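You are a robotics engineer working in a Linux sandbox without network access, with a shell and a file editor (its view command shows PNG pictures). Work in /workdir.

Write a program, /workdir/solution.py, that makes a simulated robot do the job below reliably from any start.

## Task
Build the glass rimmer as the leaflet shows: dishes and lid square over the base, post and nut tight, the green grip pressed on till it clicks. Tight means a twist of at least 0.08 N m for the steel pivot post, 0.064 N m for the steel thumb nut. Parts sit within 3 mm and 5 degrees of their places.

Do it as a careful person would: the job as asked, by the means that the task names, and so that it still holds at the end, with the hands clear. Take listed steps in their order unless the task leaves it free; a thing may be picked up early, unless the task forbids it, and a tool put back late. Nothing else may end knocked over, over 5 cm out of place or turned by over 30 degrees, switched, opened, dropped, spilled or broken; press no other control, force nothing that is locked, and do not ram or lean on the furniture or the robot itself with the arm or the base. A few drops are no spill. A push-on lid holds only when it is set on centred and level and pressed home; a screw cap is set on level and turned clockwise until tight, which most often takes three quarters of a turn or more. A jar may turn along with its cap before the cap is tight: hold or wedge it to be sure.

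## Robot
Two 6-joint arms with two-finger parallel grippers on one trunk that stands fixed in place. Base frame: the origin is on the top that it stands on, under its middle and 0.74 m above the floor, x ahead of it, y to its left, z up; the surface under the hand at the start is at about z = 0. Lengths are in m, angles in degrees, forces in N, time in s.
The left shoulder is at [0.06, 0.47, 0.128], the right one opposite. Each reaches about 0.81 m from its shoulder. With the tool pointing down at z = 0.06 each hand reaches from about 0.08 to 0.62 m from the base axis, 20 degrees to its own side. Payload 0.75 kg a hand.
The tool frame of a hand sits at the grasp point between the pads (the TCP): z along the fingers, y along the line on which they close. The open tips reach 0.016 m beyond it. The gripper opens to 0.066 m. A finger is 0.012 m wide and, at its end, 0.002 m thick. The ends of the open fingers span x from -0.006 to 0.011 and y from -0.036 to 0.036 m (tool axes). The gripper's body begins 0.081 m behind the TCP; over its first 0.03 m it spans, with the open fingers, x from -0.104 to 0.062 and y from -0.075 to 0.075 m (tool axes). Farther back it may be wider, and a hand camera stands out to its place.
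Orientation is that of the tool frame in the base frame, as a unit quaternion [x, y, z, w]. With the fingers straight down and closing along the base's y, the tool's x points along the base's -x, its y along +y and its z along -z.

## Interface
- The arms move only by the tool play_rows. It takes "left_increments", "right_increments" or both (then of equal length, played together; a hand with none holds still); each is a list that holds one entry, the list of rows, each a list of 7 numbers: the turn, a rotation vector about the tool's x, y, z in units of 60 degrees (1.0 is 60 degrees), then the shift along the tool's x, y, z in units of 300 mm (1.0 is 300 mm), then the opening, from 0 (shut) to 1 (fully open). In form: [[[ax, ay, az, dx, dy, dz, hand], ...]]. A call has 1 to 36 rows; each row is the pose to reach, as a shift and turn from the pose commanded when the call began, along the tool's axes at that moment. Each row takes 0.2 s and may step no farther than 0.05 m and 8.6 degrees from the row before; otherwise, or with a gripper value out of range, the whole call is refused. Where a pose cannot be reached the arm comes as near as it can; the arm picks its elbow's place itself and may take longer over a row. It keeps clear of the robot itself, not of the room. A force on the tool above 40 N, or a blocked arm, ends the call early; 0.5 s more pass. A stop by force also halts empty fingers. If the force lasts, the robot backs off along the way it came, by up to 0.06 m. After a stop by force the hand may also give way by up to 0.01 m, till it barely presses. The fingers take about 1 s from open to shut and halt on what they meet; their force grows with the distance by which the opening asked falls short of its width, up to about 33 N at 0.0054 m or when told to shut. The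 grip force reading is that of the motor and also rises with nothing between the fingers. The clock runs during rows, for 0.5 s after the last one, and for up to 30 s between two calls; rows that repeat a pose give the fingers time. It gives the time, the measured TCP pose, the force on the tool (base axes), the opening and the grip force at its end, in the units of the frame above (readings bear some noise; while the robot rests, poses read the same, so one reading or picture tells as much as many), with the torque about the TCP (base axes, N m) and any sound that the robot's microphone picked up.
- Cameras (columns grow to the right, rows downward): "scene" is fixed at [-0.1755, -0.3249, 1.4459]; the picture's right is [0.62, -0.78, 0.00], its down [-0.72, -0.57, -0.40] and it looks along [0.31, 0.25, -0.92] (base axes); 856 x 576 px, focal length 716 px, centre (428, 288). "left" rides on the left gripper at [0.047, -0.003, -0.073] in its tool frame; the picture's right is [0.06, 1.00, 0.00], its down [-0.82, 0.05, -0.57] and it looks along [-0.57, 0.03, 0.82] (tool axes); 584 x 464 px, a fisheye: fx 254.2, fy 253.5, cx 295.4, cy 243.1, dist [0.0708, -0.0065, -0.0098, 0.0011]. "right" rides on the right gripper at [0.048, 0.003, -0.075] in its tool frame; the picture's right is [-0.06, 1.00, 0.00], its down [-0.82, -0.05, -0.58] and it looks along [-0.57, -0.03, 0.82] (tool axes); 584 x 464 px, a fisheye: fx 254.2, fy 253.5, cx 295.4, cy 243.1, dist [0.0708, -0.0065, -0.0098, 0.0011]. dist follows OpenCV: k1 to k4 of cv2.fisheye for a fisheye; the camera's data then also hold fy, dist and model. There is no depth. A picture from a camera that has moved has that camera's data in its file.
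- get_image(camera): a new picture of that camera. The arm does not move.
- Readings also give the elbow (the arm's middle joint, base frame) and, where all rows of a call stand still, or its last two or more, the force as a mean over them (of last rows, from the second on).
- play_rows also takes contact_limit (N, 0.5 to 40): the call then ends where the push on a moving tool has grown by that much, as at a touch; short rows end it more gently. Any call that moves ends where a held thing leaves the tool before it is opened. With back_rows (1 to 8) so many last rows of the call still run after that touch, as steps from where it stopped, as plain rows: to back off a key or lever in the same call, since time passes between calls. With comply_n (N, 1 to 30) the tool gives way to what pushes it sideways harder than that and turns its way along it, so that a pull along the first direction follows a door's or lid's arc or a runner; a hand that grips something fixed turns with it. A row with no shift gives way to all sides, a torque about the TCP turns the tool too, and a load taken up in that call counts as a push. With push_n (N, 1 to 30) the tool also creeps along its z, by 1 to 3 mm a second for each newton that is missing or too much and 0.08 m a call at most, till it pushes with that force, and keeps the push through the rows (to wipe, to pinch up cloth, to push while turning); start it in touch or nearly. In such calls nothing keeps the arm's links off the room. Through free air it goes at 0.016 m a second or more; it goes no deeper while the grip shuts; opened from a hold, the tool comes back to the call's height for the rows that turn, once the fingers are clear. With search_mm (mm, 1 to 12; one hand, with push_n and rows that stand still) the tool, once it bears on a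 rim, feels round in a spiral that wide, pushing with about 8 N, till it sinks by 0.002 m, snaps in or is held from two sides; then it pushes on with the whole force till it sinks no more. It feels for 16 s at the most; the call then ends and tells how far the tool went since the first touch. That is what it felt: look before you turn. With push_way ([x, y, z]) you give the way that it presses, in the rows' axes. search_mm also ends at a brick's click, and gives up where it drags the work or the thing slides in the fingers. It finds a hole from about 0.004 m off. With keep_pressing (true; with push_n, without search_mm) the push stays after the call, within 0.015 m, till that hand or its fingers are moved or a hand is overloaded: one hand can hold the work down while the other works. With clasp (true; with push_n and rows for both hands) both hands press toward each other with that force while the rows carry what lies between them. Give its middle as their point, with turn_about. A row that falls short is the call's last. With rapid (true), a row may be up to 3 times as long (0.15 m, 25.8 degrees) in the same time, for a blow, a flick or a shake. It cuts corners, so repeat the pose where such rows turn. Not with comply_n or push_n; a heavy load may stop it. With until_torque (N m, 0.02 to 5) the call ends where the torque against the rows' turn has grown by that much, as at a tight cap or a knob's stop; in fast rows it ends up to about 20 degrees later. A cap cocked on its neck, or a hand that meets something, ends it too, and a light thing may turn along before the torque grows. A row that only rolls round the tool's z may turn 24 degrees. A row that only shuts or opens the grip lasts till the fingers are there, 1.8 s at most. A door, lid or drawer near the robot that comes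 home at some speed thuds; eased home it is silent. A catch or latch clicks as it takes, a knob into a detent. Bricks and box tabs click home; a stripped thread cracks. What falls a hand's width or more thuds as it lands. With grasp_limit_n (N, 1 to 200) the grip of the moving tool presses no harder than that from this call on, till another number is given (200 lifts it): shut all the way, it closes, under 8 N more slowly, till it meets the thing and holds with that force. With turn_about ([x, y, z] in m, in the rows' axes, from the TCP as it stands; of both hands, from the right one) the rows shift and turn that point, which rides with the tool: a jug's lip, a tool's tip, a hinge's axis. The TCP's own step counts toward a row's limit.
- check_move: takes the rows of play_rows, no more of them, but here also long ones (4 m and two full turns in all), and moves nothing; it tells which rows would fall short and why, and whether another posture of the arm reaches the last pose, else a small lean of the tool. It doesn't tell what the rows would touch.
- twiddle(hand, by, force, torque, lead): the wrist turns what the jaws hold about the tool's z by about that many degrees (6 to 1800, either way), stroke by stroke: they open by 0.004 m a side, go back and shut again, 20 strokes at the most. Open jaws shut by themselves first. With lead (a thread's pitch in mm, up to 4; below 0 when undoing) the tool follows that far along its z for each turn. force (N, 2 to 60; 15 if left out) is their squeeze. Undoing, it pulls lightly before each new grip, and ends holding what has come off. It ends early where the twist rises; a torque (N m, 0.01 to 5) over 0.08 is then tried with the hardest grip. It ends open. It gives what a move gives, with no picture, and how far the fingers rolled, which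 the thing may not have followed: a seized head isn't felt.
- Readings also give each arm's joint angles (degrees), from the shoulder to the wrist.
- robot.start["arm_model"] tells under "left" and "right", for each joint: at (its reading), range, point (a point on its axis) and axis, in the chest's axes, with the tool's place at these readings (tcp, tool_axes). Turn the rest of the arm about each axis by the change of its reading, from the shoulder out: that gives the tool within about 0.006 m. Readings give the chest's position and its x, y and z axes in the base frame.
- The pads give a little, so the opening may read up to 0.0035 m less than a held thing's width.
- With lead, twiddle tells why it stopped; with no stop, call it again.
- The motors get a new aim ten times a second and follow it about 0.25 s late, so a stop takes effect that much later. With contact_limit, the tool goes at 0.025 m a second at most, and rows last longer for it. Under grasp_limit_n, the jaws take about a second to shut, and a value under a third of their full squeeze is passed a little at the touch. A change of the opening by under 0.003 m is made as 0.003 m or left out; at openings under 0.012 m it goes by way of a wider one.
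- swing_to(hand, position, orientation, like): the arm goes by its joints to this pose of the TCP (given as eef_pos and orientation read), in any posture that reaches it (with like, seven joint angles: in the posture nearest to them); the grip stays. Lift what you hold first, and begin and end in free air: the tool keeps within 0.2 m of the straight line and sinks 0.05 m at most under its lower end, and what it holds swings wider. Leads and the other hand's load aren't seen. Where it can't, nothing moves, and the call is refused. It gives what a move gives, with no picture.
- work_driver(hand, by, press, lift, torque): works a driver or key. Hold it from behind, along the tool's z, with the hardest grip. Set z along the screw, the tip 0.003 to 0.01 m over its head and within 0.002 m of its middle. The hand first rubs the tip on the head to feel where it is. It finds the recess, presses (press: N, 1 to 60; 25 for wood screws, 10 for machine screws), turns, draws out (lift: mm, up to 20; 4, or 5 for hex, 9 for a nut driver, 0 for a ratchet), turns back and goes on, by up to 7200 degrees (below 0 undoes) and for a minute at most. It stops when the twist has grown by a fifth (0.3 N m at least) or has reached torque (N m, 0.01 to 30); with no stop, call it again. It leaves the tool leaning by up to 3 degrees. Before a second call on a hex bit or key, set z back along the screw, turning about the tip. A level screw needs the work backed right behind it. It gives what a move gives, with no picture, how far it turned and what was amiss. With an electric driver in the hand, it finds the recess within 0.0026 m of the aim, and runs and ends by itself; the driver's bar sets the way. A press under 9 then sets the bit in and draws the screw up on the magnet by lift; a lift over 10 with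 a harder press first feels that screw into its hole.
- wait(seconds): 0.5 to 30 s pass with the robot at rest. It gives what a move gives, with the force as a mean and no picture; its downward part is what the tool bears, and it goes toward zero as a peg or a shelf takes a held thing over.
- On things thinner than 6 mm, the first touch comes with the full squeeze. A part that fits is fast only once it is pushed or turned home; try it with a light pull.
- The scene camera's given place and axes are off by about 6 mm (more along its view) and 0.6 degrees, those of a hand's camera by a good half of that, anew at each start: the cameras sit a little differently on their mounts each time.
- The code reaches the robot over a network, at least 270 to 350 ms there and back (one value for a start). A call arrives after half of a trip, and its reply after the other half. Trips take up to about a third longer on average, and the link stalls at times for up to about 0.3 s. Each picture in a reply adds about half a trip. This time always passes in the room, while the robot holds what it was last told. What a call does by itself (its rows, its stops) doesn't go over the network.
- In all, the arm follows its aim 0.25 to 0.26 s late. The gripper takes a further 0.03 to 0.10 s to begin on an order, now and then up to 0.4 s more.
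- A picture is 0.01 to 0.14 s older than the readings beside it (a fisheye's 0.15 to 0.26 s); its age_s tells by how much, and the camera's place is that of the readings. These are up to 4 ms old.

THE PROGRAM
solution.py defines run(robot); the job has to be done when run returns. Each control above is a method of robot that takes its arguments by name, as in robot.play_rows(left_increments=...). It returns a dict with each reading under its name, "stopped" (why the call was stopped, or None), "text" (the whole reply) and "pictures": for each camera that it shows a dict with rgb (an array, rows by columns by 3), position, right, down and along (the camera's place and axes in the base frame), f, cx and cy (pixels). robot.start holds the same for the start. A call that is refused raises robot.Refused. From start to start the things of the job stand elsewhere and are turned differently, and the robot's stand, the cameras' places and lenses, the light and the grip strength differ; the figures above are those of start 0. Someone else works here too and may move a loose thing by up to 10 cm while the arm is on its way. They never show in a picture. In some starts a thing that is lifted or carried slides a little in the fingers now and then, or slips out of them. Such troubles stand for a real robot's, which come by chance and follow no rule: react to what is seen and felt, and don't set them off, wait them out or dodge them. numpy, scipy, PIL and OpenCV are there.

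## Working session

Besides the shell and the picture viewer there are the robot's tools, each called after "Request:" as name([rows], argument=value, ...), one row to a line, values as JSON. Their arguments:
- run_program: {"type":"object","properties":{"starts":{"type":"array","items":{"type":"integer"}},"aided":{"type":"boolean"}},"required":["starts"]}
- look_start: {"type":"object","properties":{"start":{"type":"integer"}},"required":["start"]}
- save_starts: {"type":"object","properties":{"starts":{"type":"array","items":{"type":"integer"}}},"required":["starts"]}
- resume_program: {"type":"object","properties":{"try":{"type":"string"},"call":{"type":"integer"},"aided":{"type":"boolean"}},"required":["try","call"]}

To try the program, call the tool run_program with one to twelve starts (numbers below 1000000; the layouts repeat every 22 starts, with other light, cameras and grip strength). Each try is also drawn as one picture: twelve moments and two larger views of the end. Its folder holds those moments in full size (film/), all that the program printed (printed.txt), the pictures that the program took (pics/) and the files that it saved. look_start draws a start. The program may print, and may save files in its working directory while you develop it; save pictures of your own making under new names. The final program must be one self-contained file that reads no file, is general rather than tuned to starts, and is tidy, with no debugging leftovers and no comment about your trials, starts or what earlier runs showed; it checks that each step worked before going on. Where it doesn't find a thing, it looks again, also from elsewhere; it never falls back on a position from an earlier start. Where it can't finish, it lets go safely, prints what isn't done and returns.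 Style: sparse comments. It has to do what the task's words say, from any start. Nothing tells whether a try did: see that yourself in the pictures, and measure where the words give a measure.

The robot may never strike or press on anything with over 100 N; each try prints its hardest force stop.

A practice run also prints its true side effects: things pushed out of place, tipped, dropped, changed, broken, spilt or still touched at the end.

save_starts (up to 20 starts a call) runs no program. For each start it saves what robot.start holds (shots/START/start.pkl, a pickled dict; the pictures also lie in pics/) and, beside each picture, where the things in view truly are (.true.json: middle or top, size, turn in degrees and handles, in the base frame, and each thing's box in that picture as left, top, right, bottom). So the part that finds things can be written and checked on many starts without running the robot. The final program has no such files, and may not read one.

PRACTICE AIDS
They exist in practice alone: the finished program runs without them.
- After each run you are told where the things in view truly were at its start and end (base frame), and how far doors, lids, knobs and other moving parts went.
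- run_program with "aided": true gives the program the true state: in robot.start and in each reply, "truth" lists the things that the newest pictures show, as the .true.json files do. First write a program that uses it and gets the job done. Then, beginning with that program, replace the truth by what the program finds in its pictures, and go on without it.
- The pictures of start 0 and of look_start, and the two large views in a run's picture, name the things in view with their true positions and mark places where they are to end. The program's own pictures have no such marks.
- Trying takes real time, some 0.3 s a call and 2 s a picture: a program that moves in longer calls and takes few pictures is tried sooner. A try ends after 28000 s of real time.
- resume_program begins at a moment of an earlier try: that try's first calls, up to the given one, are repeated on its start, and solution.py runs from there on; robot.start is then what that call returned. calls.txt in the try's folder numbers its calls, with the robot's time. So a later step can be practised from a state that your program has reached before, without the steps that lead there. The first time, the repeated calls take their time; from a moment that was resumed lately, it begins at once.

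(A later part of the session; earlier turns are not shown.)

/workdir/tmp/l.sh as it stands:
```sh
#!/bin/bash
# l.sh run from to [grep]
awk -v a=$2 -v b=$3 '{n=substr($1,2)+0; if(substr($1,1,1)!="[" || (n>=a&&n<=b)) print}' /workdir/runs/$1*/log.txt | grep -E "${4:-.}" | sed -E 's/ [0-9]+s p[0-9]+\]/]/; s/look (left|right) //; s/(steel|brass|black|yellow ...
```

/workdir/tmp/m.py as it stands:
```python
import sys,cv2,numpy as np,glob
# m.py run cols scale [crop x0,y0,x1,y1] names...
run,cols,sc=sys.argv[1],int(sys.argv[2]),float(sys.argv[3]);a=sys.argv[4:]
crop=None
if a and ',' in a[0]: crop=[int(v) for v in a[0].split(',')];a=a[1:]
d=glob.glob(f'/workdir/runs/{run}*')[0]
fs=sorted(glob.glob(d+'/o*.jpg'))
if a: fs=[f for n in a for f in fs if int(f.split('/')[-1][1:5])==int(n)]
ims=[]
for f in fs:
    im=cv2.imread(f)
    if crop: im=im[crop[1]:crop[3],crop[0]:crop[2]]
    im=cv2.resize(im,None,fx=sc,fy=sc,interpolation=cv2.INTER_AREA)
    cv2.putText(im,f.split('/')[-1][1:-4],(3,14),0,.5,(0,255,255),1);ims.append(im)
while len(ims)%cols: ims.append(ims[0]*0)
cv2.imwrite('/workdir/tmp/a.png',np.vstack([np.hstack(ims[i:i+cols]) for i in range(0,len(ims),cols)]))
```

Request:
run_program(starts=[98,95,101,104,89,90,93,94,96,99,103,105], aided=true)

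```text
start 98: the program ran to its end; ended at 2833 s after 1165 calls; force stops 0; side effects: none; picture: runs/040_start98/film.png
truly, at the start (base frame, m): black rimmer base middle [0.285, -0.008, 0.013], turned -63.0 degrees; yellow sponge ring middle [0.508, -0.421, 0.018], turned 109.0 degrees; white salt dish middle [0.105, -0.265, 0.011], turned 94.0 degrees; brass spacer middle [0.291, 0.186, 0.015], turned 142.0 degrees; pink sugar dish middle [0.418, 0.382, 0.02], turned 81.0 degrees; brass spacer middle [0.297, 0.264, 0.015], turned -119.0 degrees; red spice dish middle [0.27, 0.385, 0.02], turned -90.0 degrees; brass spacer middle [0.238, 0.233, 0.015], turned 180.0 degrees; black rimmer lid middle [0.469, -0.224, 0.022], turned 112.0 degrees; steel pivot post middle [0.323, -0.422, 0.062], turned -179.0 degrees; steel thumb nut middle [0.383, 0.221, 0.018], turned 108.0 degrees; green lid grip middle [0.185, -0.453, 0.014], turned -89.0 degrees; left rimmer board middle [0.348, 0.328, 0.005], turned -90.0 degrees; right rimmer board middle [0.361, -0.327, 0.011], turned -89.0 degrees; rimmer leaflet middle [0.616, 0.383, 0.133], turned -90.0 degrees
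truly, at the end (base frame, m): black rimmer base middle [0.262, -0.003, 0.013], turned -179.0 degrees; white salt dish middle [0.263, -0.002, 0.037], turned -179.0 degrees; brass spacer middle [0.199, -0.005, 0.086], turned 76.0 degrees; pink sugar dish middle [0.263, -0.003, 0.059], turned -179.0 degrees; brass spacer middle [0.199, -0.005, 0.042], turned 163.0 degrees; red spice dish middle [0.262, -0.002, 0.081], turned -178.0 degrees; brass spacer middle [0.199, -0.005, 0.064], turned -3.0 degrees; black rimmer lid middle [0.26, 0.014, 0.105], turned -164.0 degrees; steel pivot post middle [0.199, -0.004, 0.061], turned 39.0 degrees; steel thumb nut middle [0.199, -0.004, 0.117], turned -91.0 degrees; green lid grip middle [0.185, -0.453, 0.014], turned -89.0 degrees; left rimmer board middle [0.359, 0.323, 0.005], turned -89.0 degrees; rimmer leaflet middle [0.616, 0.383, 0.133], turned -90.0 degrees; right rimmer board middle [0.364, -0.324, 0.011], turned -90.0 degrees
Trouble: the steel post is nowhere to be seen.
Trouble: the black base isn't where it was.
Trouble: the left arm stopped: stopped in row 8 (left hand):
Trouble: the pink dish is no longer in the fingers.
Trouble: the black base isn't where it was.
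Trouble: the black base is nowhere to be seen.
Trouble: the black base is nowhere to be seen.
Trouble: the black base isn't where it was.
Trouble: the black base isn't where it was.
Trouble: the black base isn't where it was.
Trouble: the black base isn't where it was.
Trouble: the black base isn't where it was.
EXC

start 95: the program ran to its end; ended at 1941 s after 1087 calls; force stops 0; side effects: none; picture: runs/040_start95/film.png
truly, at the start (base frame, m): black rimmer base middle [0.281, 0.005, 0.013], turned 83.0 degrees; yellow sponge ring middle [0.509, -0.457, 0.018], turned -162.0 degrees; white salt dish middle [0.231, -0.269, 0.02], turned -93.0 degrees; brass spacer middle [0.189, 0.219, 0.015], turned 118.0 degrees; pink sugar dish middle [0.407, 0.414, 0.02], turned -91.0 degrees; brass spacer middle [0.291, 0.315, 0.015], turned 179.0 degrees; red spice dish middle [0.259, 0.47, 0.02], turned 75.0 degrees; brass spacer middle [0.37, 0.226, 0.015], turned -88.0 degrees; black rimmer lid middle [0.39, -0.249, 0.022], turned 95.0 degrees; steel pivot post middle [0.326, -0.444, 0.062], turned 176.0 degrees; steel thumb nut middle [0.451, 0.25, 0.018], turned 71.0 degrees; green lid grip middle [0.361, -0.406, 0.019], turned -179.0 degrees; left rimmer board middle [0.328, 0.36, 0.005], turned -91.0 degrees; rimmer leaflet middle [0.611, 0.37, 0.133], turned -89.0 degrees; right rimmer board middle [0.372, -0.352, 0.011], turned -94.0 degrees
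truly, at the end (base frame, m): black rimmer base middle [0.247, 0.005, 0.013], turned 166.0 degrees; white salt dish middle [0.249, 0.005, 0.037], turned 167.0 degrees; brass spacer middle [0.187, 0.019, 0.064], turned 172.0 degrees; pink sugar dish middle [0.249, 0.005, 0.059], turned 167.0 degrees; brass spacer middle [0.187, 0.02, 0.086], turned -166.0 degrees; red spice dish middle [0.249, 0.005, 0.081], turned 167.0 degrees; brass spacer middle [0.187, 0.019, 0.042], turned 66.0 degrees; black rimmer lid middle [0.248, 0.005, 0.105], turned 167.0 degrees; steel pivot post middle [0.187, 0.019, 0.061], turned -63.0 degrees; steel thumb nut middle [0.187, 0.019, 0.109], turned -45.0 degrees; green lid grip middle [0.266, 0.0, 0.118], turned 29.0 degrees; right rimmer board middle [0.371, -0.352, 0.011], turned -94.0 degrees; left rimmer board middle [0.328, 0.36, 0.005], turned -91.0 degrees; rimmer leaflet middle [0.611, 0.37, 0.133], turned -89.0 degrees
Trouble: the green grip isn't where it was.
built

start 101: the program ran to its end; ended at 3565 s after 1603 calls; force stops 1, the hardest at 40 N; side effects: none; picture: runs/040_start101/film.png
truly, at the start (base frame, m): black rimmer base middle [0.264, 0.031, 0.013], turned -106.0 degrees; yellow sponge ring middle [0.476, -0.45, 0.018], turned 32.0 degrees; white salt dish middle [0.132, -0.295, 0.016], turned -177.0 degrees; brass spacer middle [0.359, 0.19, 0.015], turned 30.0 degrees; pink sugar dish middle [0.426, 0.385, 0.02], turned -90.0 degrees; brass spacer middle [0.331, 0.26, 0.015], turned 28.0 degrees; red spice dish middle [0.263, 0.444, 0.02], turned 175.0 degrees; brass spacer middle [0.188, 0.189, 0.012], turned -144.0 degrees; black rimmer lid middle [0.397, -0.232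, 0.022], turned -17.0 degrees; steel pivot post middle [0.307, -0.433, 0.062], turned -177.0 degrees; steel thumb nut middle [0.27, 0.185, 0.018], turned 17.0 degrees; green lid grip middle [0.359, -0.455, 0.019], turned -8.0 degrees; left rimmer board middle [0.348, 0.328, 0.005], turned -90.0 degrees; rimmer leaflet middle [0.616, 0.383, 0.133], turned -90.0 degrees; right rimmer board middle [0.341, -0.336, 0.011], turned -87.0 degrees
truly, at the end (base frame, m): black rimmer base middle [0.256, -0.005, 0.013], turned -180.0 degrees; white salt dish middle [0.258, -0.004, 0.037], turned -179.0 degrees; brass spacer middle [0.194, -0.004, 0.042], turned -160.0 degrees; pink sugar dish middle [0.258, -0.005, 0.059], turned 180.0 degrees; brass spacer middle [0.331, 0.26, 0.015], turned 28.0 degrees; red spice dish middle [0.45, 0.039, 0.011], turned -14.0 degrees; brass spacer middle [0.194, -0.005, 0.064], turned -150.0 degrees; black rimmer lid middle [0.397, -0.231, 0.022], turned -17.0 degrees; steel pivot post middle [0.194, -0.005, 0.061], turned 87.0 degrees; steel thumb nut middle [0.27, 0.185, 0.018], turned 17.0 degrees; green lid grip middle [0.358, -0.455, 0.019], turned -8.0 degrees; right rimmer board middle [0.341, -0.336, 0.011], turned -87.0 degrees; left rimmer board middle [0.348, 0.328, 0.005], turned -90.0 degrees; rimmer leaflet middle [0.616, 0.383, 0.133], turned -90.0 degrees
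Trouble: the right arm stopped: stopped in row 2 (left hand)
Trouble: the right arm stopped: stopped in row 7 (right hand
Trouble: the steel post is no longer in the fingers.
Trouble: the right arm stopped: stopped in row 15 (right han
Trouble: the yellow sponge is no longer in the fingers.
Trouble: the black base isn't where it was.
Trouble: the red dish isn't where it was.
Trouble: the red dish isn't where it was.
Trouble: the red dish won't lie so that it can be taken.
Trouble: the red dish won't lie so that it can be taken.
Trouble: the red dish won't lie so that it can be taken.
Trouble: the red dish won't lie so that it can be taken.
Trouble: the red dish won't lie so that it can be taken.
Trouble: the red dish won't lie so that it can be taken.
EXC

start 104: the program ran to its end; ended at 1985 s after 1099 calls; force stops 0; side effects: none; picture: runs/040_start104/film.png
truly, at the start (base frame, m): black rimmer base middle [0.212, -0.027, 0.013], turned -49.0 degrees; yellow sponge ring middle [0.487, -0.441, 0.018], turned 103.0 degrees; white salt dish middle [0.22, -0.286, 0.02], turned -159.0 degrees; brass spacer middle [0.319, 0.244, 0.015], turned -57.0 degrees; pink sugar dish middle [0.426, 0.385, 0.02], turned -90.0 degrees; brass spacer middle [0.327, 0.199, 0.015], turned 89.0 degrees; red spice dish middle [0.27, 0.385, 0.02], turned -90.0 degrees; brass spacer middle [0.253, 0.216, 0.015], turned -143.0 degrees; black rimmer lid middle [0.427, -0.279, 0.022], turned -86.0 degrees; steel pivot post middle [0.322, -0.45, 0.062], turned -176.0 degrees; steel thumb nut middle [0.185, 0.208, 0.013], turned -80.0 degrees; green lid grip middle [0.369, -0.468, 0.019], turned 97.0 degrees; left rimmer board middle [0.348, 0.328,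 0.005], turned -90.0 degrees; rimmer leaflet middle [0.616, 0.383, 0.133], turned -90.0 degrees; right rimmer board middle [0.355, -0.352, 0.011], turned -86.0 degrees
truly, at the end (base frame, m): black rimmer base middle [0.244, -0.006, 0.013], turned 179.0 degrees; white salt dish middle [0.245, -0.005, 0.037], turned 179.0 degrees; brass spacer middle [0.182, -0.005, 0.042], turned 42.0 degrees; pink sugar dish middle [0.245, -0.006, 0.059], turned 179.0 degrees; brass spacer middle [0.181, -0.005, 0.064], turned -106.0 degrees; red spice dish middle [0.245, -0.005, 0.081], turned 180.0 degrees; brass spacer middle [0.181, -0.005, 0.086], turned 137.0 degrees; black rimmer lid middle [0.245, -0.006, 0.105], turned 179.0 degrees; steel pivot post middle [0.181, -0.005, 0.061], turned -53.0 degrees; steel thumb nut middle [0.181, -0.005, 0.109], turned -77.0 degrees; green lid grip middle [0.263, -0.006, 0.118], turned -144.0 degrees; left rimmer board middle [0.348, 0.328, 0.005], turned -90.0 degrees; right rimmer board middle [0.354, -0.352, 0.011], turned -86.0 degrees; rimmer leaflet middle [0.616, 0.383, 0.133], turned -90.0 degrees
Trouble: the left arm stopped: stopped in row 1 (left hand):
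Trouble: the black base isn't where it was.
built

start 89: the program ran to its end; ended at 1581 s after 853 calls; force stops 0; side effects: none; picture: runs/040_start89/film.png
truly, at the start (base frame, m): black rimmer base middle [0.237, 0.028, 0.013], turned 51.0 degrees; yellow sponge ring middle [0.48, -0.46, 0.018], turned 131.0 degrees; white salt dish middle [0.215, -0.302, 0.02], turned -116.0 degrees; brass spacer middle [0.294, 0.234, 0.015], turned -99.0 degrees; pink sugar dish middle [0.421, 0.382, 0.02], turned -89.0 degrees; brass spacer middle [0.335, 0.247, 0.015], turned -176.0 degrees; red spice dish middle [0.225, 0.451, 0.02], turned 106.0 degrees; brass spacer middle [0.193, 0.207, 0.015], turned -9.0 degrees; black rimmer lid middle [0.472, -0.251, 0.022], turned -91.0 degrees; steel pivot post middle [0.299, -0.435, 0.062], turned -180.0 degrees; steel thumb nut middle [0.299, 0.185, 0.018], turned -99.0 degrees; green lid grip middle [0.224, -0.436, 0.019], turned -180.0 degrees; left rimmer board middle [0.344, 0.325, 0.005], turned -89.0 degrees; right rimmer board middle [0.338, -0.34, 0.011], turned -90.0 degrees; red t-shirt middle [0.429, -0.732, 0.042], its own corners (two of the hem, then the upper outer ends) [[0.306, -0.734, 0.004], [0.444, -0.712, 0.001], [0.337, -0.858, 0.002], [0.356, -0.67, 0.001]], the middle of its top edge [0.558, -0.762, 0.004], 13% lying open; rimmer leaflet middle [0.616, 0.383, 0.133], turned -90.0 degrees
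truly, at the end (base frame, m): black rimmer base middle [0.234, -0.006, 0.013], turned 162.0 degrees; white salt dish middle [0.236, -0.007, 0.037], turned 162.0 degrees; brass spacer middle [0.175, 0.012, 0.086], turned 162.0 degrees; pink sugar dish middle [0.236, -0.007, 0.059], turned 163.0 degrees; brass spacer middle [0.175, 0.012, 0.064], turned -33.0 degrees; red spice dish middle [0.235, -0.007, 0.081], turned 162.0 degrees; brass spacer middle [0.175, 0.012, 0.042], turned -88.0 degrees; black rimmer lid middle [0.235, -0.007, 0.105], turned 163.0 degrees; steel pivot post middle [0.174, 0.012, 0.061], turned 152.0 degrees; steel thumb nut middle [0.174, 0.012, 0.109], turned 4.0 degrees; green lid grip middle [0.253, -0.013, 0.118], turned 153.0 degrees; left rimmer board middle [0.345, 0.324, 0.005], turned -89.0 degrees; right rimmer board middle [0.338, -0.34, 0.011], turned -90.0 degrees; rimmer leaflet middle [0.616, 0.383, 0.133], turned -90.0 degrees
Trouble: the pink dish isn't where it was.
built

start 90: the program ran to its end; ended at 1552 s after 850 calls; force stops 0; side effects: none; picture: runs/040_start90/film.png
truly, at the start (base frame, m): black rimmer base middle [0.256, 0.028, 0.013], turned -145.0 degrees; yellow sponge ring middle [0.444, -0.455, 0.018], turned 89.0 degrees; white salt dish middle [0.227, -0.261, 0.02], turned -127.0 degrees; brass spacer middle [0.373, 0.257, 0.015], turned -28.0 degrees; pink sugar dish middle [0.426, 0.385, 0.02], turned -90.0 degrees; brass spacer middle [0.389, 0.194, 0.015], turned 93.0 degrees; red spice dish middle [0.275, 0.357, 0.02], turned 87.0 degrees; brass spacer middle [0.187, 0.219, 0.012], turned -85.0 degrees; black rimmer lid middle [0.445, -0.285, 0.022], turned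 -177.0 degrees; steel pivot post middle [0.297, -0.444, 0.062], turned 177.0 degrees; steel thumb nut middle [0.448, 0.233, 0.018], turned 180.0 degrees; green lid grip middle [0.247, -0.449, 0.019], turned -18.0 degrees; left rimmer board middle [0.348, 0.328, 0.005], turned -90.0 degrees; rimmer leaflet middle [0.616, 0.383, 0.133], turned -90.0 degrees; right rimmer board middle [0.343, -0.352, 0.011], turned -93.0 degrees
truly, at the end (base frame, m): black rimmer base middle [0.251, 0.006, 0.013], turned 172.0 degrees; white salt dish middle [0.252, 0.005, 0.037], turned 171.0 degrees; brass spacer middle [0.189, 0.015, 0.086], turned 119.0 degrees; pink sugar dish middle [0.252, 0.006, 0.059], turned 171.0 degrees; brass spacer middle [0.189, 0.015, 0.042], turned -114.0 degrees; red spice dish middle [0.252, 0.005, 0.081], turned 171.0 degrees; brass spacer middle [0.189, 0.015, 0.064], turned -86.0 degrees; black rimmer lid middle [0.252, 0.005, 0.105], turned 171.0 degrees; steel pivot post middle [0.189, 0.015, 0.061], turned 161.0 degrees; steel thumb nut middle [0.189, 0.015, 0.109], turned -34.0 degrees; green lid grip middle [0.27, 0.002, 0.118], turned -32.0 degrees; right rimmer board middle [0.343, -0.352, 0.011], turned -93.0 degrees; left rimmer board middle [0.348, 0.328, 0.005], turned -90.0 degrees; rimmer leaflet middle [0.616, 0.383, 0.133], turned -90.0 degrees
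Trouble: the left arm stopped: stopped in row 7 (left hand):
Trouble: the brass spacer is no longer in the fingers.
built

start 93: the program ran to its end; ended at 1614 s after 873 calls; force stops 0; side effects: none; picture: runs/040_start93/film.png
truly, at the start (base frame, m): black rimmer base middle [0.207, 0.002, 0.013], turned 35.0 degrees; yellow sponge ring middle [0.494, -0.464, 0.018], turned 141.0 degrees; white salt dish middle [0.244, -0.259, 0.02], turned 143.0 degrees; brass spacer middle [0.368, 0.263, 0.015], turned -92.0 degrees; pink sugar dish middle [0.426, 0.385, 0.02], turned -90.0 degrees; brass spacer middle [0.265, 0.211, 0.015], turned -69.0 degrees; red spice dish middle [0.27, 0.385, 0.02], turned -90.0 degrees; brass spacer middle [0.187, 0.226, 0.012], turned 72.0 degrees; black rimmer lid middle [0.499, -0.22, 0.022], turned 109.0 degrees; steel pivot post middle [0.327, -0.423, 0.062], turned 174.0 degrees; steel thumb nut middle [0.425, 0.24, 0.018], turned -30.0 degrees; green lid grip middle [0.24, -0.441, 0.019], turned 92.0 degrees; left rimmer board middle [0.348, 0.328, 0.005], turned -90.0 degrees; right rimmer board middle [0.377, -0.333, 0.011], turned -96.0 degrees; rimmer leaflet middle [0.616, 0.383, 0.133], turned -90.0 degrees
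truly, at the end (base frame, m): black rimmer base middle [0.251, 0.005, 0.013], turned 169.0 degrees; white salt dish middle [0.253, 0.004, 0.037], turned 169.0 degrees; brass spacer middle [0.189, 0.016, 0.042], turned 60.0 degrees; pink sugar dish middle [0.252, 0.003, 0.059], turned 169.0 degrees; brass spacer middle [0.19, 0.016, 0.086], turned 94.0 degrees; red spice dish middle [0.252, 0.005, 0.081], turned 170.0 degrees; brass spacer middle [0.19, 0.016, 0.064], turned 149.0 degrees; black rimmer lid middle [0.252, 0.004, 0.105], turned 169.0 degrees; steel pivot post middle [0.19, 0.016, 0.061], turned -78.0 degrees; steel thumb nut middle [0.19, 0.016, 0.109], turned -143.0 degrees; green lid grip middle [0.269, 0.0, 0.118], turned 66.0 degrees; left rimmer board middle [0.348, 0.328, 0.005], turned -90.0 degrees; right rimmer board middle [0.376, -0.333, 0.011], turned -96.0 degrees; rimmer leaflet middle [0.616, 0.383, 0.133], turned -90.0 degrees
built

start 94: the program ran to its end; ended at 2270 s after 864 calls; force stops 0; side effects: none; picture: runs/040_start94/film.png
truly, at the start (base frame, m): black rimmer base middle [0.208, -0.01, 0.013], turned -30.0 degrees; yellow sponge ring middle [0.458, -0.414, 0.018], turned 88.0 degrees; white salt dish middle [0.209, -0.275, 0.02], turned 94.0 degrees; brass spacer middle [0.212, 0.243, 0.015], turned 97.0 degrees; pink sugar dish middle [0.413, 0.383, 0.02], turned -90.0 degrees; brass spacer middle [0.282, 0.277, 0.015], turned 161.0 degrees; red spice dish middle [0.251, 0.471, 0.02], turned 85.0 degrees; brass spacer middle [0.378, 0.183, 0.015], turned -53.0 degrees; black rimmer lid middle [0.457, -0.25, 0.022], turned 79.0 degrees; steel pivot post middle [0.301, -0.47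, 0.062], turned 176.0 degrees; steel thumb nut middle [0.405, 0.26, 0.018], turned -15.0 degrees; green lid grip middle [0.37, -0.445, 0.019], turned -98.0 degrees; left rimmer board middle [0.334, 0.326, 0.005], turned -90.0 degrees; right rimmer board middle [0.347, -0.378, 0.011], turned -94.0 degrees; rimmer leaflet middle [0.612, 0.385, 0.133], turned -87.0 degrees
truly, at the end (base frame, m): black rimmer base middle [0.246, -0.003, 0.013], turned -172.0 degrees; white salt dish middle [0.248, -0.002, 0.037], turned -172.0 degrees; brass spacer middle [0.212, 0.243, 0.015], turned 97.0 degrees; pink sugar dish middle [0.248, -0.003, 0.059], turned -173.0 degrees; brass spacer middle [0.185, -0.012, 0.064], turned 82.0 degrees; red spice dish middle [0.266, 0.002, 0.094], turned -174.0 degrees; black rimmer lid middle [0.457, -0.25, 0.022], turned 79.0 degrees; steel pivot post middle [0.184, -0.012, 0.061], turned 178.0 degrees; steel thumb nut middle [0.405, 0.26, 0.018], turned -15.0 degrees; green lid grip middle [0.369, -0.445, 0.019], turned -98.0 degrees; right rimmer board middle [0.347, -0.378, 0.011], turned -94.0 degrees; left rimmer board middle [0.334, 0.326, 0.005], turned -90.0 degrees; rimmer leaflet middle [0.612, 0.385, 0.133], turned -87.0 degrees; red t-shirt middle [0.429, -0.732, 0.042], its own corners (two of the hem, then the upper outer ends) [[0.306, -0.734, 0.004], [0.444, -0.712, 0.001], [0.337, -0.858, 0.002], [0.356, -0.67, 0.001]], the middle of its top edge [0.558, -0.762, 0.004], 13% lying open
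Trouble: the left arm stopped: stopped in row 15 (left hand)
Trouble: the red dish is no longer in the fingers.
Trouble: the red dish is nowhere to be seen.
Trouble: the red dish is nowhere to be seen.
Trouble: the red dish is nowhere to be seen.
Trouble: the red dish is nowhere to be seen.
Trouble: the red dish is nowhere to be seen.
Trouble: the red dish is nowhere to be seen.
EXC

start 96: the program ran to its end; ended at 1963 s after 962 calls; force stops 0; side effects: none; picture: runs/040_start96/film.png
truly, at the start (base frame, m): black rimmer base middle [0.224, -0.002, 0.013], turned 2.0 degrees; yellow sponge ring middle [0.467, -0.462, 0.018], turned 169.0 degrees; white salt dish middle [0.154, -0.304, 0.017], turned 138.0 degrees; brass spacer middle [0.38, 0.265, 0.015], turned 62.0 degrees; pink sugar dish middle [0.415, 0.381, 0.02], turned -92.0 degrees; brass spacer middle [0.197, 0.189, 0.015], turned -132.0 degrees; red spice dish middle [0.242, 0.446, 0.02], turned 84.0 degrees; brass spacer middle [0.267, 0.188, 0.015], turned 7.0 degrees; black rimmer lid middle [0.362, -0.243, 0.022], turned -45.0 degrees; steel pivot post middle [0.31, -0.463, 0.062], turned -175.0 degrees; steel thumb nut middle [0.32, 0.189, 0.018], turned 110.0 degrees; green lid grip middle [0.235, -0.47, 0.019], turned -175.0 degrees; left rimmer board middle [0.334, 0.328, 0.005], turned -92.0 degrees; rimmer leaflet middle [0.616, 0.383, 0.133], turned -90.0 degrees; right rimmer board middle [0.341, -0.365, 0.011], turned -85.0 degrees
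truly, at the end (base frame, m): black rimmer base middle [0.235, -0.007, 0.013], turned 163.0 degrees; white salt dish middle [0.237, -0.007, 0.037], turned 163.0 degrees; brass spacer middle [0.176, 0.011, 0.042], turned -39.0 degrees; pink sugar dish middle [0.237, -0.007, 0.059], turned 163.0 degrees; brass spacer middle [0.176, 0.012, 0.064], turned 45.0 degrees; red spice dish middle [0.237, -0.007, 0.081], turned 163.0 degrees; brass spacer middle [0.176, 0.011, 0.086], turned 163.0 degrees; black rimmer lid middle [0.237, -0.007, 0.105], turned 163.0 degrees; steel pivot post middle [0.175, 0.012, 0.061], turned 46.0 degrees; steel thumb nut middle [0.175, 0.012, 0.109], turned -91.0 degrees; green lid grip middle [0.255, -0.012, 0.118], turned 164.0 degrees; left rimmer board middle [0.334, 0.328, 0.005], turned -92.0 degrees; right rimmer board middle [0.341, -0.365, 0.011], turned -85.0 degrees; rimmer leaflet middle [0.616, 0.383, 0.133], turned -90.0 degrees
Trouble: the steel post isn't where it was.
Trouble: the steel post isn't where it was.
Trouble: the steel post isn't where it was.
Trouble: the right arm stopped: stopped in row 8 (right hand
Trouble: the black lid is no longer in the fingers.
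built

start 99: the program ran to its end; ended at 1857 s after 1034 calls; force stops 0; side effects: none; picture: runs/040_start99/film.png
truly, at the start (base frame, m): black rimmer base middle [0.216, -0.021, 0.013], turned 55.0 degrees; yellow sponge ring middle [0.43, -0.471, 0.018], turned 173.0 degrees; white salt dish middle [0.239, -0.328, 0.02], turned 80.0 degrees; brass spacer middle [0.182, 0.185, 0.011], turned -137.0 degrees; pink sugar dish middle [0.426, 0.385, 0.02], turned -90.0 degrees; brass spacer middle [0.291, 0.253, 0.015], turned -40.0 degrees; red spice dish middle [0.275, 0.452, 0.02], turned -93.0 degrees; brass spacer middle [0.283, 0.194, 0.015], turned 169.0 degrees; black rimmer lid middle [0.461, -0.345, 0.022], turned -4.0 degrees; steel pivot post middle [0.316, -0.46, 0.062], turned 173.0 degrees; steel thumb nut middle [0.467, 0.222, 0.018], turned -76.0 degrees; green lid grip middle [0.218, -0.458, 0.019], turned -109.0 degrees; left rimmer board middle [0.348, 0.328, 0.005], turned -90.0 degrees; right rimmer board middle [0.367, -0.37, 0.011], turned -97.0 degrees; rimmer leaflet middle [0.616, 0.383, 0.133], turned -90.0 degrees
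truly, at the end (base frame, m): black rimmer base middle [0.231, -0.008, 0.013], turned 163.0 degrees; white salt dish middle [0.233, -0.008, 0.037], turned 164.0 degrees; brass spacer middle [0.171, 0.01, 0.042], turned 27.0 degrees; pink sugar dish middle [0.232, -0.009, 0.059], turned 163.0 degrees; brass spacer middle [0.171, 0.01, 0.064], turned -148.0 degrees; red spice dish middle [0.232, -0.007, 0.081], turned 164.0 degrees; brass spacer middle [0.171, 0.01, 0.086], turned 79.0 degrees; black rimmer lid middle [0.232, -0.008, 0.105], turned 162.0 degrees; steel pivot post middle [0.171, 0.01, 0.061], turned 155.0 degrees; steel thumb nut middle [0.171, 0.01, 0.109], turned 53.0 degrees; green lid grip middle [0.249, -0.014, 0.118], turned -136.0 degrees; left rimmer board middle [0.347, 0.328, 0.005], turned -90.0 degrees; right rimmer board middle [0.367, -0.37, 0.011], turned -97.0 degrees; rimmer leaflet middle [0.616, 0.383, 0.133], turned -90.0 degrees
built

start 103: the program ran to its end; ended at 2154 s after 1074 calls; force stops 0; side effects: none; picture: runs/040_start103/film.png
truly, at the start (base frame, m): black rimmer base middle [0.281, 0.081, 0.013], turned -162.0 degrees; yellow sponge ring middle [0.452, -0.396, 0.018], turned -160.0 degrees; white salt dish middle [0.172, -0.291, 0.019], turned -4.0 degrees; brass spacer middle [0.354, 0.242, 0.015], turned 121.0 degrees; pink sugar dish middle [0.404, 0.439, 0.02], turned -83.0 degrees; brass spacer middle [0.303, 0.247, 0.015], turned 125.0 degrees; red spice dish middle [0.244, 0.435, 0.02], turned 179.0 degrees; brass spacer middle [0.214, 0.216, 0.015], turned 97.0 degrees; black rimmer lid middle [0.343, -0.185, 0.022], turned 91.0 degrees; steel pivot post middle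 [0.315, -0.423, 0.062], turned -172.0 degrees; steel thumb nut middle [0.479, 0.319, 0.018], turned -125.0 degrees; green lid grip middle [0.208, -0.448, 0.019], turned 73.0 degrees; right rimmer board middle [0.342, -0.324, 0.011], turned -82.0 degrees; left rimmer board middle [0.333, 0.374, 0.005], turned -83.0 degrees; rimmer leaflet middle [0.616, 0.383, 0.133], turned -90.0 degrees
truly, at the end (base frame, m): black rimmer base middle [0.255, 0.003, 0.013], turned 172.0 degrees; white salt dish middle [0.256, 0.004, 0.037], turned 172.0 degrees; brass spacer middle [0.193, 0.012, 0.086], turned 26.0 degrees; pink sugar dish middle [0.256, 0.003, 0.059], turned 172.0 degrees; red spice dish middle [0.256, 0.004, 0.081], turned 172.0 degrees; brass spacer middle [0.193, 0.012, 0.042], turned 17.0 degrees; black rimmer lid middle [0.255, 0.003, 0.105], turned 173.0 degrees; steel pivot post middle [0.193, 0.012, 0.061], turned -63.0 degrees; steel thumb nut middle [0.193, 0.012, 0.109], turned 17.0 degrees; green lid grip middle [0.273, 0.001, 0.118], turned 57.0 degrees; right rimmer board middle [0.342, -0.324, 0.011], turned -82.0 degrees; left rimmer board middle [0.333, 0.374, 0.005], turned -83.0 degrees; rimmer leaflet middle [0.616, 0.383, 0.133], turned -90.0 degrees
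Trouble: the red dish is nowhere to be seen.
Trouble: the red dish won't lie so that it can be taken.
built

start 105: the program ran to its end; ended at 2111 s after 1063 calls; force stops 0; side effects: none; picture: runs/040_start105/film.png
truly, at the start (base frame, m): black rimmer base middle [0.251, -0.021, 0.013], turned -148.0 degrees; yellow sponge ring middle [0.489, -0.465, 0.018], turned 120.0 degrees; white salt dish middle [0.177, -0.264, 0.018], turned 58.0 degrees; brass spacer middle [0.42, 0.253, 0.015], turned 1.0 degrees; pink sugar dish middle [0.409, 0.37, 0.02], turned -89.0 degrees; brass spacer middle [0.272, 0.19, 0.015], turned 16.0 degrees; red spice dish middle [0.231, 0.453, 0.02], turned 83.0 degrees; brass spacer middle [0.194, 0.226, 0.015], turned -172.0 degrees; black rimmer lid middle [0.455, -0.272, 0.022], turned -139.0 degrees; steel pivot post middle [0.306, -0.446, 0.062], turned 179.0 degrees; steel thumb nut middle [0.466, 0.247, 0.018], turned -1.0 degrees; green lid grip middle [0.204, -0.439, 0.019], turned 11.0 degrees; right rimmer board middle [0.347, -0.352, 0.011], turned -91.0 degrees; left rimmer board middle [0.332, 0.313, 0.005], turned -89.0 degrees; red t-shirt middle [0.429, -0.732, 0.042], its own corners (two of the hem, then the upper outer ends) [[0.306, -0.734, 0.004], [0.444, -0.712, 0.001], [0.337, -0.858, 0.002], [0.356, -0.67, 0.001]], the middle of its top edge [0.558, -0.762, 0.004], 13% lying open; rimmer leaflet middle [0.607, 0.367, 0.133], turned -89.0 degrees
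truly, at the end (base frame, m): black rimmer base middle [0.239, -0.001, 0.013], turned 165.0 degrees; white salt dish middle [0.241, -0.001, 0.037], turned 165.0 degrees; brass spacer middle [0.179, 0.015, 0.042], turned 30.0 degrees; pink sugar dish middle [0.241, -0.002, 0.059], turned 165.0 degrees; brass spacer middle [0.179, 0.015, 0.086], turned 180.0 degrees; red spice dish middle [0.24, -0.002, 0.081], turned 165.0 degrees; black rimmer lid middle [0.24, -0.002, 0.105], turned 164.0 degrees; steel pivot post middle [0.179, 0.015, 0.061], turned -168.0 degrees; steel thumb nut middle [0.179, 0.015, 0.109], turned 142.0 degrees; green lid grip middle [0.258, -0.007, 0.118], turned -12.0 degrees; left rimmer board middle [0.332, 0.313, 0.005], turned -89.0 degrees; right rimmer board middle [0.347, -0.352, 0.011], turned -91.0 degrees; rimmer leaflet middle [0.607, 0.367, 0.133], turned -89.0 degrees
Trouble: the black base isn't where it was.
Trouble: the yellow sponge isn't where it was.
Trouble: the black base isn't where it was.
Trouble: the left arm stopped: stopped in row 2 (left hand):
built
```

```bash
cd /workdir
W=190 tmp/l.sh 040_start98 0 2000 'TROUBLE|BUILT|FIT|LOST|SKEWS|NUDGE|THERE|TAKE|SET|rolls|  >' | head -90
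```

```text
[57] LOST ['post'] [array([-0.1, -0.4, -0.7, 0.2, 1.4, -0.5]), array([0.3, -0.5, -0.1, -0.9, 0.1, -0.8])]
[57] FIT base cpu 33
[67] TAKE left base STAGE yaw -3 lean 0 [62 28 90 -0 61 59.]
[94] FIT post cpu 41
[148] TROUBLE the post is nowhere to be seen ['_run_module_as_main', '_run_code', 'build', 'attempt', 'fit', 'inspect', 'find']
[149] FIT post cpu 57
[185] TAKE right post direct yaw 138 lean 0 [10 -10 129 1 62 -127.]
[297] TROUBLE the base isn't where it was ['_run_code', 'build', 'attempt', 'fit', 'fit_post', 'check', 'look']
[304] FIT post cpu 79
[316] THERE post [200 0.7 14.4] yaw 178.6 z [0.5 -0.5] [201 1 13.] yaw 34.0 0
[343] rolls *13 *10 *11 *9 *6 *9 *11 *10 *12 *13 *9 *6 *10
[357] rolls 11 11 14 11 14 14
[376] rolls 11 11 14 8 12 11
[387] rolls 11 15 14 11 14 5
[407] rolls 10 6 13 13 13 14
[418] rolls 9 12 10 10 12 9
[437] rolls 11 16 *10 *11 *15 *18 *19 *26 *27 *21 *22
[440] FIT sponge cpu 87
[445] TAKE right sponge direct yaw -90 lean 1 [6 20 102 2 59 97.]
[483] FIT white dish cpu 91
[490] TAKE right white dish STAGE yaw 154 lean 1 [73 -5 139 1 46 -79.]
[506] SET DOWN white dish
[519] TAKE right white dish direct yaw 59 lean 3 [45 37 75 4 71 -14.]
[548] FIT spacer cpu 105
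[556] TAKE left spacer direct yaw 80 lean 0 [41 5 126 -0 49 122.]
[594] FIT pink dish cpu 111
[597] TAKE left pink dish direct yaw -99 lean 1 [5 14 113 -1 53 -94.]
[609] > play_rows {} stopped in row 8 (left hand): the held thing left the tool; the coanded pose is now the measured one
[609] TROUBLE the left arm stopped: stopped in row 8 (left hand): the held thing left the tool; the coanded pose is now the measured one ['fit_ring', 'pick', 'rise', 'move', 'follow', 'send'
[613] TROUBLE the pink dish is no longer in the fingers ['_run_module_as_main', '_run_code', 'build', 'attempt', 'recover', 'look', 'lose']
[615] FIT pink dish cpu 113
[621] TAKE left pink dish direct yaw -98 lean 0 [4 14 113 -1 53 -93.]
[663] FIT spacer cpu 118
[671] TAKE left spacer direct yaw -177 lean 0 [54 2 130 -1 48 -123.]
[708] FIT red dish cpu 125
[718] TAKE left red dish direct yaw 90 lean 2 [36 -5 138 -2 45 127.]
[749] FIT spacer cpu 131
[753] TAKE left spacer direct yaw 72 lean 0 [50 14 113 -0 53 122.]
[790] FIT lid cpu 136
[795] TAKE right lid direct yaw -68 lean 1 [37 34 79 2 68 106.]
[833] FIT nut cpu 142
[840] TAKE left nut direct yaw -161 lean 0 [38 21 101 -0 57 -123.]
[907] rolls *11 *9 *5 *9 *10 *12 *8 *6 *11 *13 *12 *9 *12
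[910] TROUBLE the base isn't where it was ['build', 'attempt', 'fit', 'fit_nut', 'screw', 'align', 'look']
[915] FIT nut cpu 149
[966] TROUBLE the base is nowhere to be seen ['_run_module_as_main', '_run_code', 'build', 'attempt', 'fit', 'find']
[967] FIT nut cpu 170
[1019] TROUBLE the base is nowhere to be seen ['_run_module_as_main', '_run_code', 'build', 'attempt', 'fit', 'find']
[1049] FIT nut cpu 204
[1054] TROUBLE the base isn't where it was ['_run_code', 'build', 'attempt', 'fit', 'on_rier', 'view_rier', 'look']
[1055] FIT nut cpu 205
[1080] TROUBLE the base isn't where it was ['_run_code', 'build', 'attempt', 'fit', 'on_rier', 'view_rier', 'look']
[1081] FIT nut cpu 217
[1105] TROUBLE the base isn't where it was ['_run_code', 'build', 'attempt', 'fit', 'on_rier', 'view_rier', 'look']
[1136] FIT nut cpu 252
[1140] TROUBLE the base isn't where it was ['_run_code', 'build', 'attempt', 'fit', 'on_rier', 'view_rier', 'look']
[1141] FIT nut cpu 253
[1165] TROUBLE the base isn't where it was ['_run_code', 'build', 'attempt', 'fit', 'on_rier', 'view_rier', 'look']
[1165] TROUBLE a step failed again and again ['_run_module_as_main', '_run_code', 'build', 'attempt']
 J.build();J.attempt(J.recover);say('BUILT',tskews());print('built')
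```

```bash
cd /workdir && W=200 tmp/l.sh 040_start98 795 912 | grep -v settle; ls runs/040_start98/o08[89]* runs/040_start98/o09[01]*
```

```text
[795] NOTE lid 0.68 [475 -240 11.] err [0.3 1 2.2] yaw -0.1
[795] TAKE right lid direct yaw -68 lean 1 [37 34 79 2 68 106.]
[798] see lid 0.58 s0.81 d [0 -0.6 -0.4] err [0.3 0.4 1.8] yaw -0.1 
[800] see lid 0.60 s0.79 d [0.2 -0.2 0.2] err [0.5 0.3 2 ] yaw -0.1 
[809] see lid 0.58 s0.79 d [0 -0.2 0.1] err [-0.5 0 2.1] yaw -0.1 
[810] width 0.028 33.2
[811] held lid 0.53/0.54 s0.62 d [-1.3 3.4 0.1][-0.2 0.2 -2.4]err [0 0.2 2.1] yaw 0.2
[813] held lid 0.55/0.55 s0.62 d [-0.1 0.2 0.2][0.1 -0.1 -0.1]err [0.5 -0.1 2.7] yaw 0.2
[817] held lid 0.51/0.50 s0.61 d [0.2 -0 0 ][0 0.2 -0.1]err [-0.5 -0.8 2.7] yaw -0.2
[817] see base 0.45/0.46 s0.48 65 49 0 60 0 48 0 42 58 d [-2.1 -0.2 -0 ] err [-2.1 0.3 0.1] yaw 0.1 skews 0.3 0.2 0.3
[817] MATE lid 0.1145
[821] held lid 0.48/0.48 s0.61 d [0.2 0 -0 ][0.1 0.3 -0 ]err [-0.8 -0.3 3.5] yaw 0.3
[821] see base 0.49 s0.38 65 0 0 54 0 43 0 0 46 d [-0.2 -0.1 0 ] err [-2.2 0.2 0.1] yaw 0.1 skews 0.3 0.1 0.3
[822] push [1 0.1 -0.8][0 -0.3 -0 ][1.7 0.8 2.7] 104.7
[822] MATE lid 0.1
[827] held lid 0.50/0.50 s0.58 d [-0.1 -0 0.3][-0 0.1 0 ]err [-1.3 -0.8 2.9] yaw 0.1
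[827] see base 0.50 s0.40 61 31 0 53 0 58 0 0 0 d [-0.1 -0.4 0 ] err [-2.3 -0.3 0.1] yaw 0.0 skews 0.3 0.1 0.3
[828] push [0.3 0.3 4.5][0.1 -0.6 0.1][1.9 4.6 11.7] 95.4
[829] see base 0.47/0.46 s0.39 61 39 0 54 0 49 0 40 0 d [-0.1 0.1 0 ] err [-2.4 -0.2 0.1] yaw -0.2 skews 0.3 0.1 0.3
[830] push [0.3 -0 4.4][0.2 -0.5 0 ][0.8 0.9 8.3] 95.4
[831] let go
[831] FIX lid [0.5 0 3.4] skew 0.0 TRUE [282 -4 92.] yaw 179.0 0 base [282 -4 0.] yaw 179.0 0
[832] see base 0.44/0.44 s0.72 56 41 0 54 0 0 0 50 0 56 d [0.8 -0.1 0 ] err [-1.6 -0.3 0.2] yaw 0.2 skews 0.3 0.1 0.2 -0.1
[833] == checkpoint nut
[833] FIT nut cpu 142
[833] INSPECT nut
[840] NOTE nut 0.74 [392 216 7.] err [-4.3 -0.9 -2.5]
[840] TAKE left nut direct yaw -161 lean 0 [38 21 101 -0 57 -123.]
[843] see nut 0.70 s1.00 d [0.5 -0.1 0.3] err [-3.9 -1 -2.2] 
[845] see nut 0.63 s1.00 d [0.1 -0.4 0.2] err [-3.8 -1.4 -2 ] 
[847] see nut 0.63 s1.00 d [-0 -0.2 0.3] err [-3.8 -1.5 -1.7] 
[848] width 0.029 32.5
[849] held nut 0.63/0.63 s0.71 d [-0.2 0.2 -0.4][0.1 0.7 -0 ]err [-3.8 -1.3 -1.3]
[851] held nut 0.58/0.58 s0.71 d [-0.1 0 0.2][-0 0.1 -0 ]err [-3.6 -0.9 -1 ]
[856] held nut 0.60/0.60 s0.71 d [0.2 0 -0.4][0 0.3 -0 ]err [-0.4 0.4 -1.2]
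[856] see base 0.50 s0.56 61 0 0 58 0 45 0 0 0 56 d [-0.8 0.8 0 ] err [-2.4 0.5 0.2] yaw 0.1 skews 0.3 0.1 0.3 -0.1
[856] MATE nut 0.1145
[865] held nut 0.68/0.68 s0.71 d [0.2 -0 -0.1][0.1 0.3 -0 ]err [-0.7 -0.3 -1.5] 1/2
[865] see base 0.54 s0.46 65 0 0 57 0 57 0 51 0 55 d [-0.4 0 -0 ] err [-2.8 0.5 0.2] yaw 0.1 skews 0.3 0.1 0.3 -0.1
[866] push [-0.6 2.3 8 ][-0.4 -0.1 0 ][-1.7 5.9 11.7] 113.5
[876] held nut 0.66/0.67 s0.71 d [0.2 0 -0.3][0.1 0.1 -0 ]err [-0.9 -0.4 -1.3] 1/3
[876] see base 0.53 s0.48 62 0 0 58 0 52 0 52 0 58 d [-0.7 -0.1 -0 ] err [-3.5 0.4 0.2] yaw 0.1 skews 0.3 0.1 0.3 -0.1
[885] held nut 0.68/0.69 s0.71 d [-0 -0 0.][0 -0 0.]err [-1.5 0.3 -1.1] 1/2
[885] see base 0.54 s0.46 61 0 0 52 0 56 0 48 0 60 d [-0.2 0 -0 ] err [-3.7 0.4 0.2] yaw 0.1 skews 0.3 0.1 0.3 -0.1
[888] held nut 0.69/0.69 s0.71 d [-0.1 -0 0.1][0 -0.1 0 ]err [-2.1 0 -0.8] 0/2
[888] see base 0.54 s0.46 60 0 0 54 0 54 0 48 0 60 d [-0.3 0 -0 ] err [-4 0.4 0.2] yaw 0.1 skews 0.3 0.1 0.3 -0.1
[889] push [2 1.1 2.3][-0.1 -0.1 0.3][3.9 -5.4 11.3] 107.8
[890] let go
[890] FIX nut [2 -0.2 0 ] TRUE [200 -3 108.] yaw -91.0 0 base [282 -4 0.] yaw 179.0 0
[891] see base 0.49 s0.70 56 0 0 58 0 0 0 49 0 58 64 d [1.7 -0.1 0 ] err [-2.3 0.3 0.2] yaw -0.0 skews 0.3 0.1 0.3 -0.1
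[907] rolls *11 *9 *5 *9 *10 *12 *8 *6 *11 *13 *12 *9 *12
[910] see base 0.42/0.42 s0.88 MISS d [0 0 0.] err [-2.3 0.3 0.2] yaw -0.0 skews 0.3 0.1 0.3 -0.1
[910] TROUBLE the base isn't where it was ['build', 'attempt', 'fit', 'fit_nut', 'screw', 'align', 'look']
 File "solution.py", line 2032, in run
 main(TAP,job)
 ~~~~^^^^^^^^^
 File "solution.py", line 2122, in main
 J.build();J.attempt(J.recover);say('BUILT',tskews());print('built')
 ~~~~~~~^^
 File "solution.py", line 1964, in build
 self.attempt(self.fit, part)
 ~~~~~~~~~~~~^^^^^^^^^^^^^^^^
 File "solution.py", line 1957, in attempt
 raise Trouble("a step failed again and again")
<run_path>.Trouble: a step failed again and again
runs/040_start98/o0885_left.jpg
runs/040_start98/o0888_left.jpg
runs/040_start98/o0891_left.jpg
runs/040_start98/o0910_left.jpg
runs/040_start98/o0918_right.jpg
```

```bash
cd /workdir && python tmp/m.py 040_start98 2 0.7 891 910 1054 1080; W=200 tmp/l.sh 040_start98 1040 1110 | grep -v settle | head -40
```

```text
[1040] SURVEY left ((0.36, 0.28, 0.18), -100)
[1042] SURVEY left ((0.38, 0.3, 0.18), 20)
[1044] SURVEY left ((0.35, 0.35, 0.18), 140)
[1046] SURVEY left ((0.26, 0.2, 0.18), 160)
[1049] see base 0.23/0.32 s0.74 MISS d [0 0 0.] err [-1.7 -2.7 0.1] yaw -23.8 skews 0.2 0.1 0.3 -0.1
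[1049] == checkpoint nut
[1049] FIT nut cpu 204
[1054] see base 0.16/0.24 s0.99 MISS d [0 0 0.] err [-1.7 -2.7 0.1] yaw -23.8 skews 0.2 0.1 0.3 -0.1
[1054] TROUBLE the base isn't where it was ['_run_code', 'build', 'attempt', 'fit', 'on_rier', 'view_rier', 'look']
[1055] == checkpoint nut
[1055] FIT nut cpu 205
[1055] SURVEY right ((0.27, 0.06, 0.18), 0)
[1057] SURVEY left ((0.27, 0.06, 0.18), 0)
[1061] SURVEY right ((0.24, 0.08, 0.18), -120)
[1064] SURVEY left ((0.24, 0.08, 0.18), -120)
[1067] SURVEY right ((0.42, 0.08, 0.18), -20)
[1070] SURVEY left ((0.42, 0.08, 0.18), -20)
[1073] SURVEY right ((0.26, 0.2, 0.18), 160)
[1077] see base 0.55 s0.46 57 0 0 0 0 0 0 53 0 61 d [-0.4 -1.7 0 ] err [-1.7 -0.6 0 ] yaw -30.3 skews 0.2 0.1 0.2 -0.2
[1080] see base 0.15/0.19 s1.00 MISS d [0 0 0.] err [-1.7 -0.6 0 ] yaw -30.3 skews 0.2 0.1 0.2 -0.2
[1080] TROUBLE the base isn't where it was ['_run_code', 'build', 'attempt', 'fit', 'on_rier', 'view_rier', 'look']
[1081] == checkpoint nut
[1081] FIT nut cpu 217
[1081] SURVEY right ((0.27, 0.06, 0.18), 0)
[1083] SURVEY left ((0.27, 0.06, 0.18), 0)
[1086] SURVEY right ((0.24, 0.08, 0.18), -120)
[1089] SURVEY left ((0.24, 0.08, 0.18), -120)
[1092] SURVEY right ((0.42, 0.08, 0.18), -20)
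[1095] SURVEY left ((0.42, 0.08, 0.18), -20)
[1098] SURVEY right ((0.26, 0.2, 0.18), 160)
[1102] see base 0.63 s0.41 62 0 0 65 0 66 0 0 0 60 d [0.1 -1.3 0 ] err [-1.4 -1.5 0 ] yaw -38.6 skews 0.1 0.1 0.2 -0.2
[1105] see base 0.19/0.22 s0.98 MISS d [0 0 0.] err [-1.4 -1.5 0 ] yaw -38.6 skews 0.1 0.1 0.2 -0.2
[1105] TROUBLE the base isn't where it was ['_run_code', 'build', 'attempt', 'fit', 'on_rier', 'view_rier', 'look']
[1106] SURVEY right ((0.27, 0.06, 0.18), 0)
[1109] SURVEY right ((0.17, 0.19, 0.17), 15)
 File "solution.py", line 2032, in run
 main(TAP,job)
 ~~~~^^^^^^^^^
 File "solution.py", line 2122, in main
 J.build();J.attempt(J.recover);say('BUILT',tskews());print('built')
```

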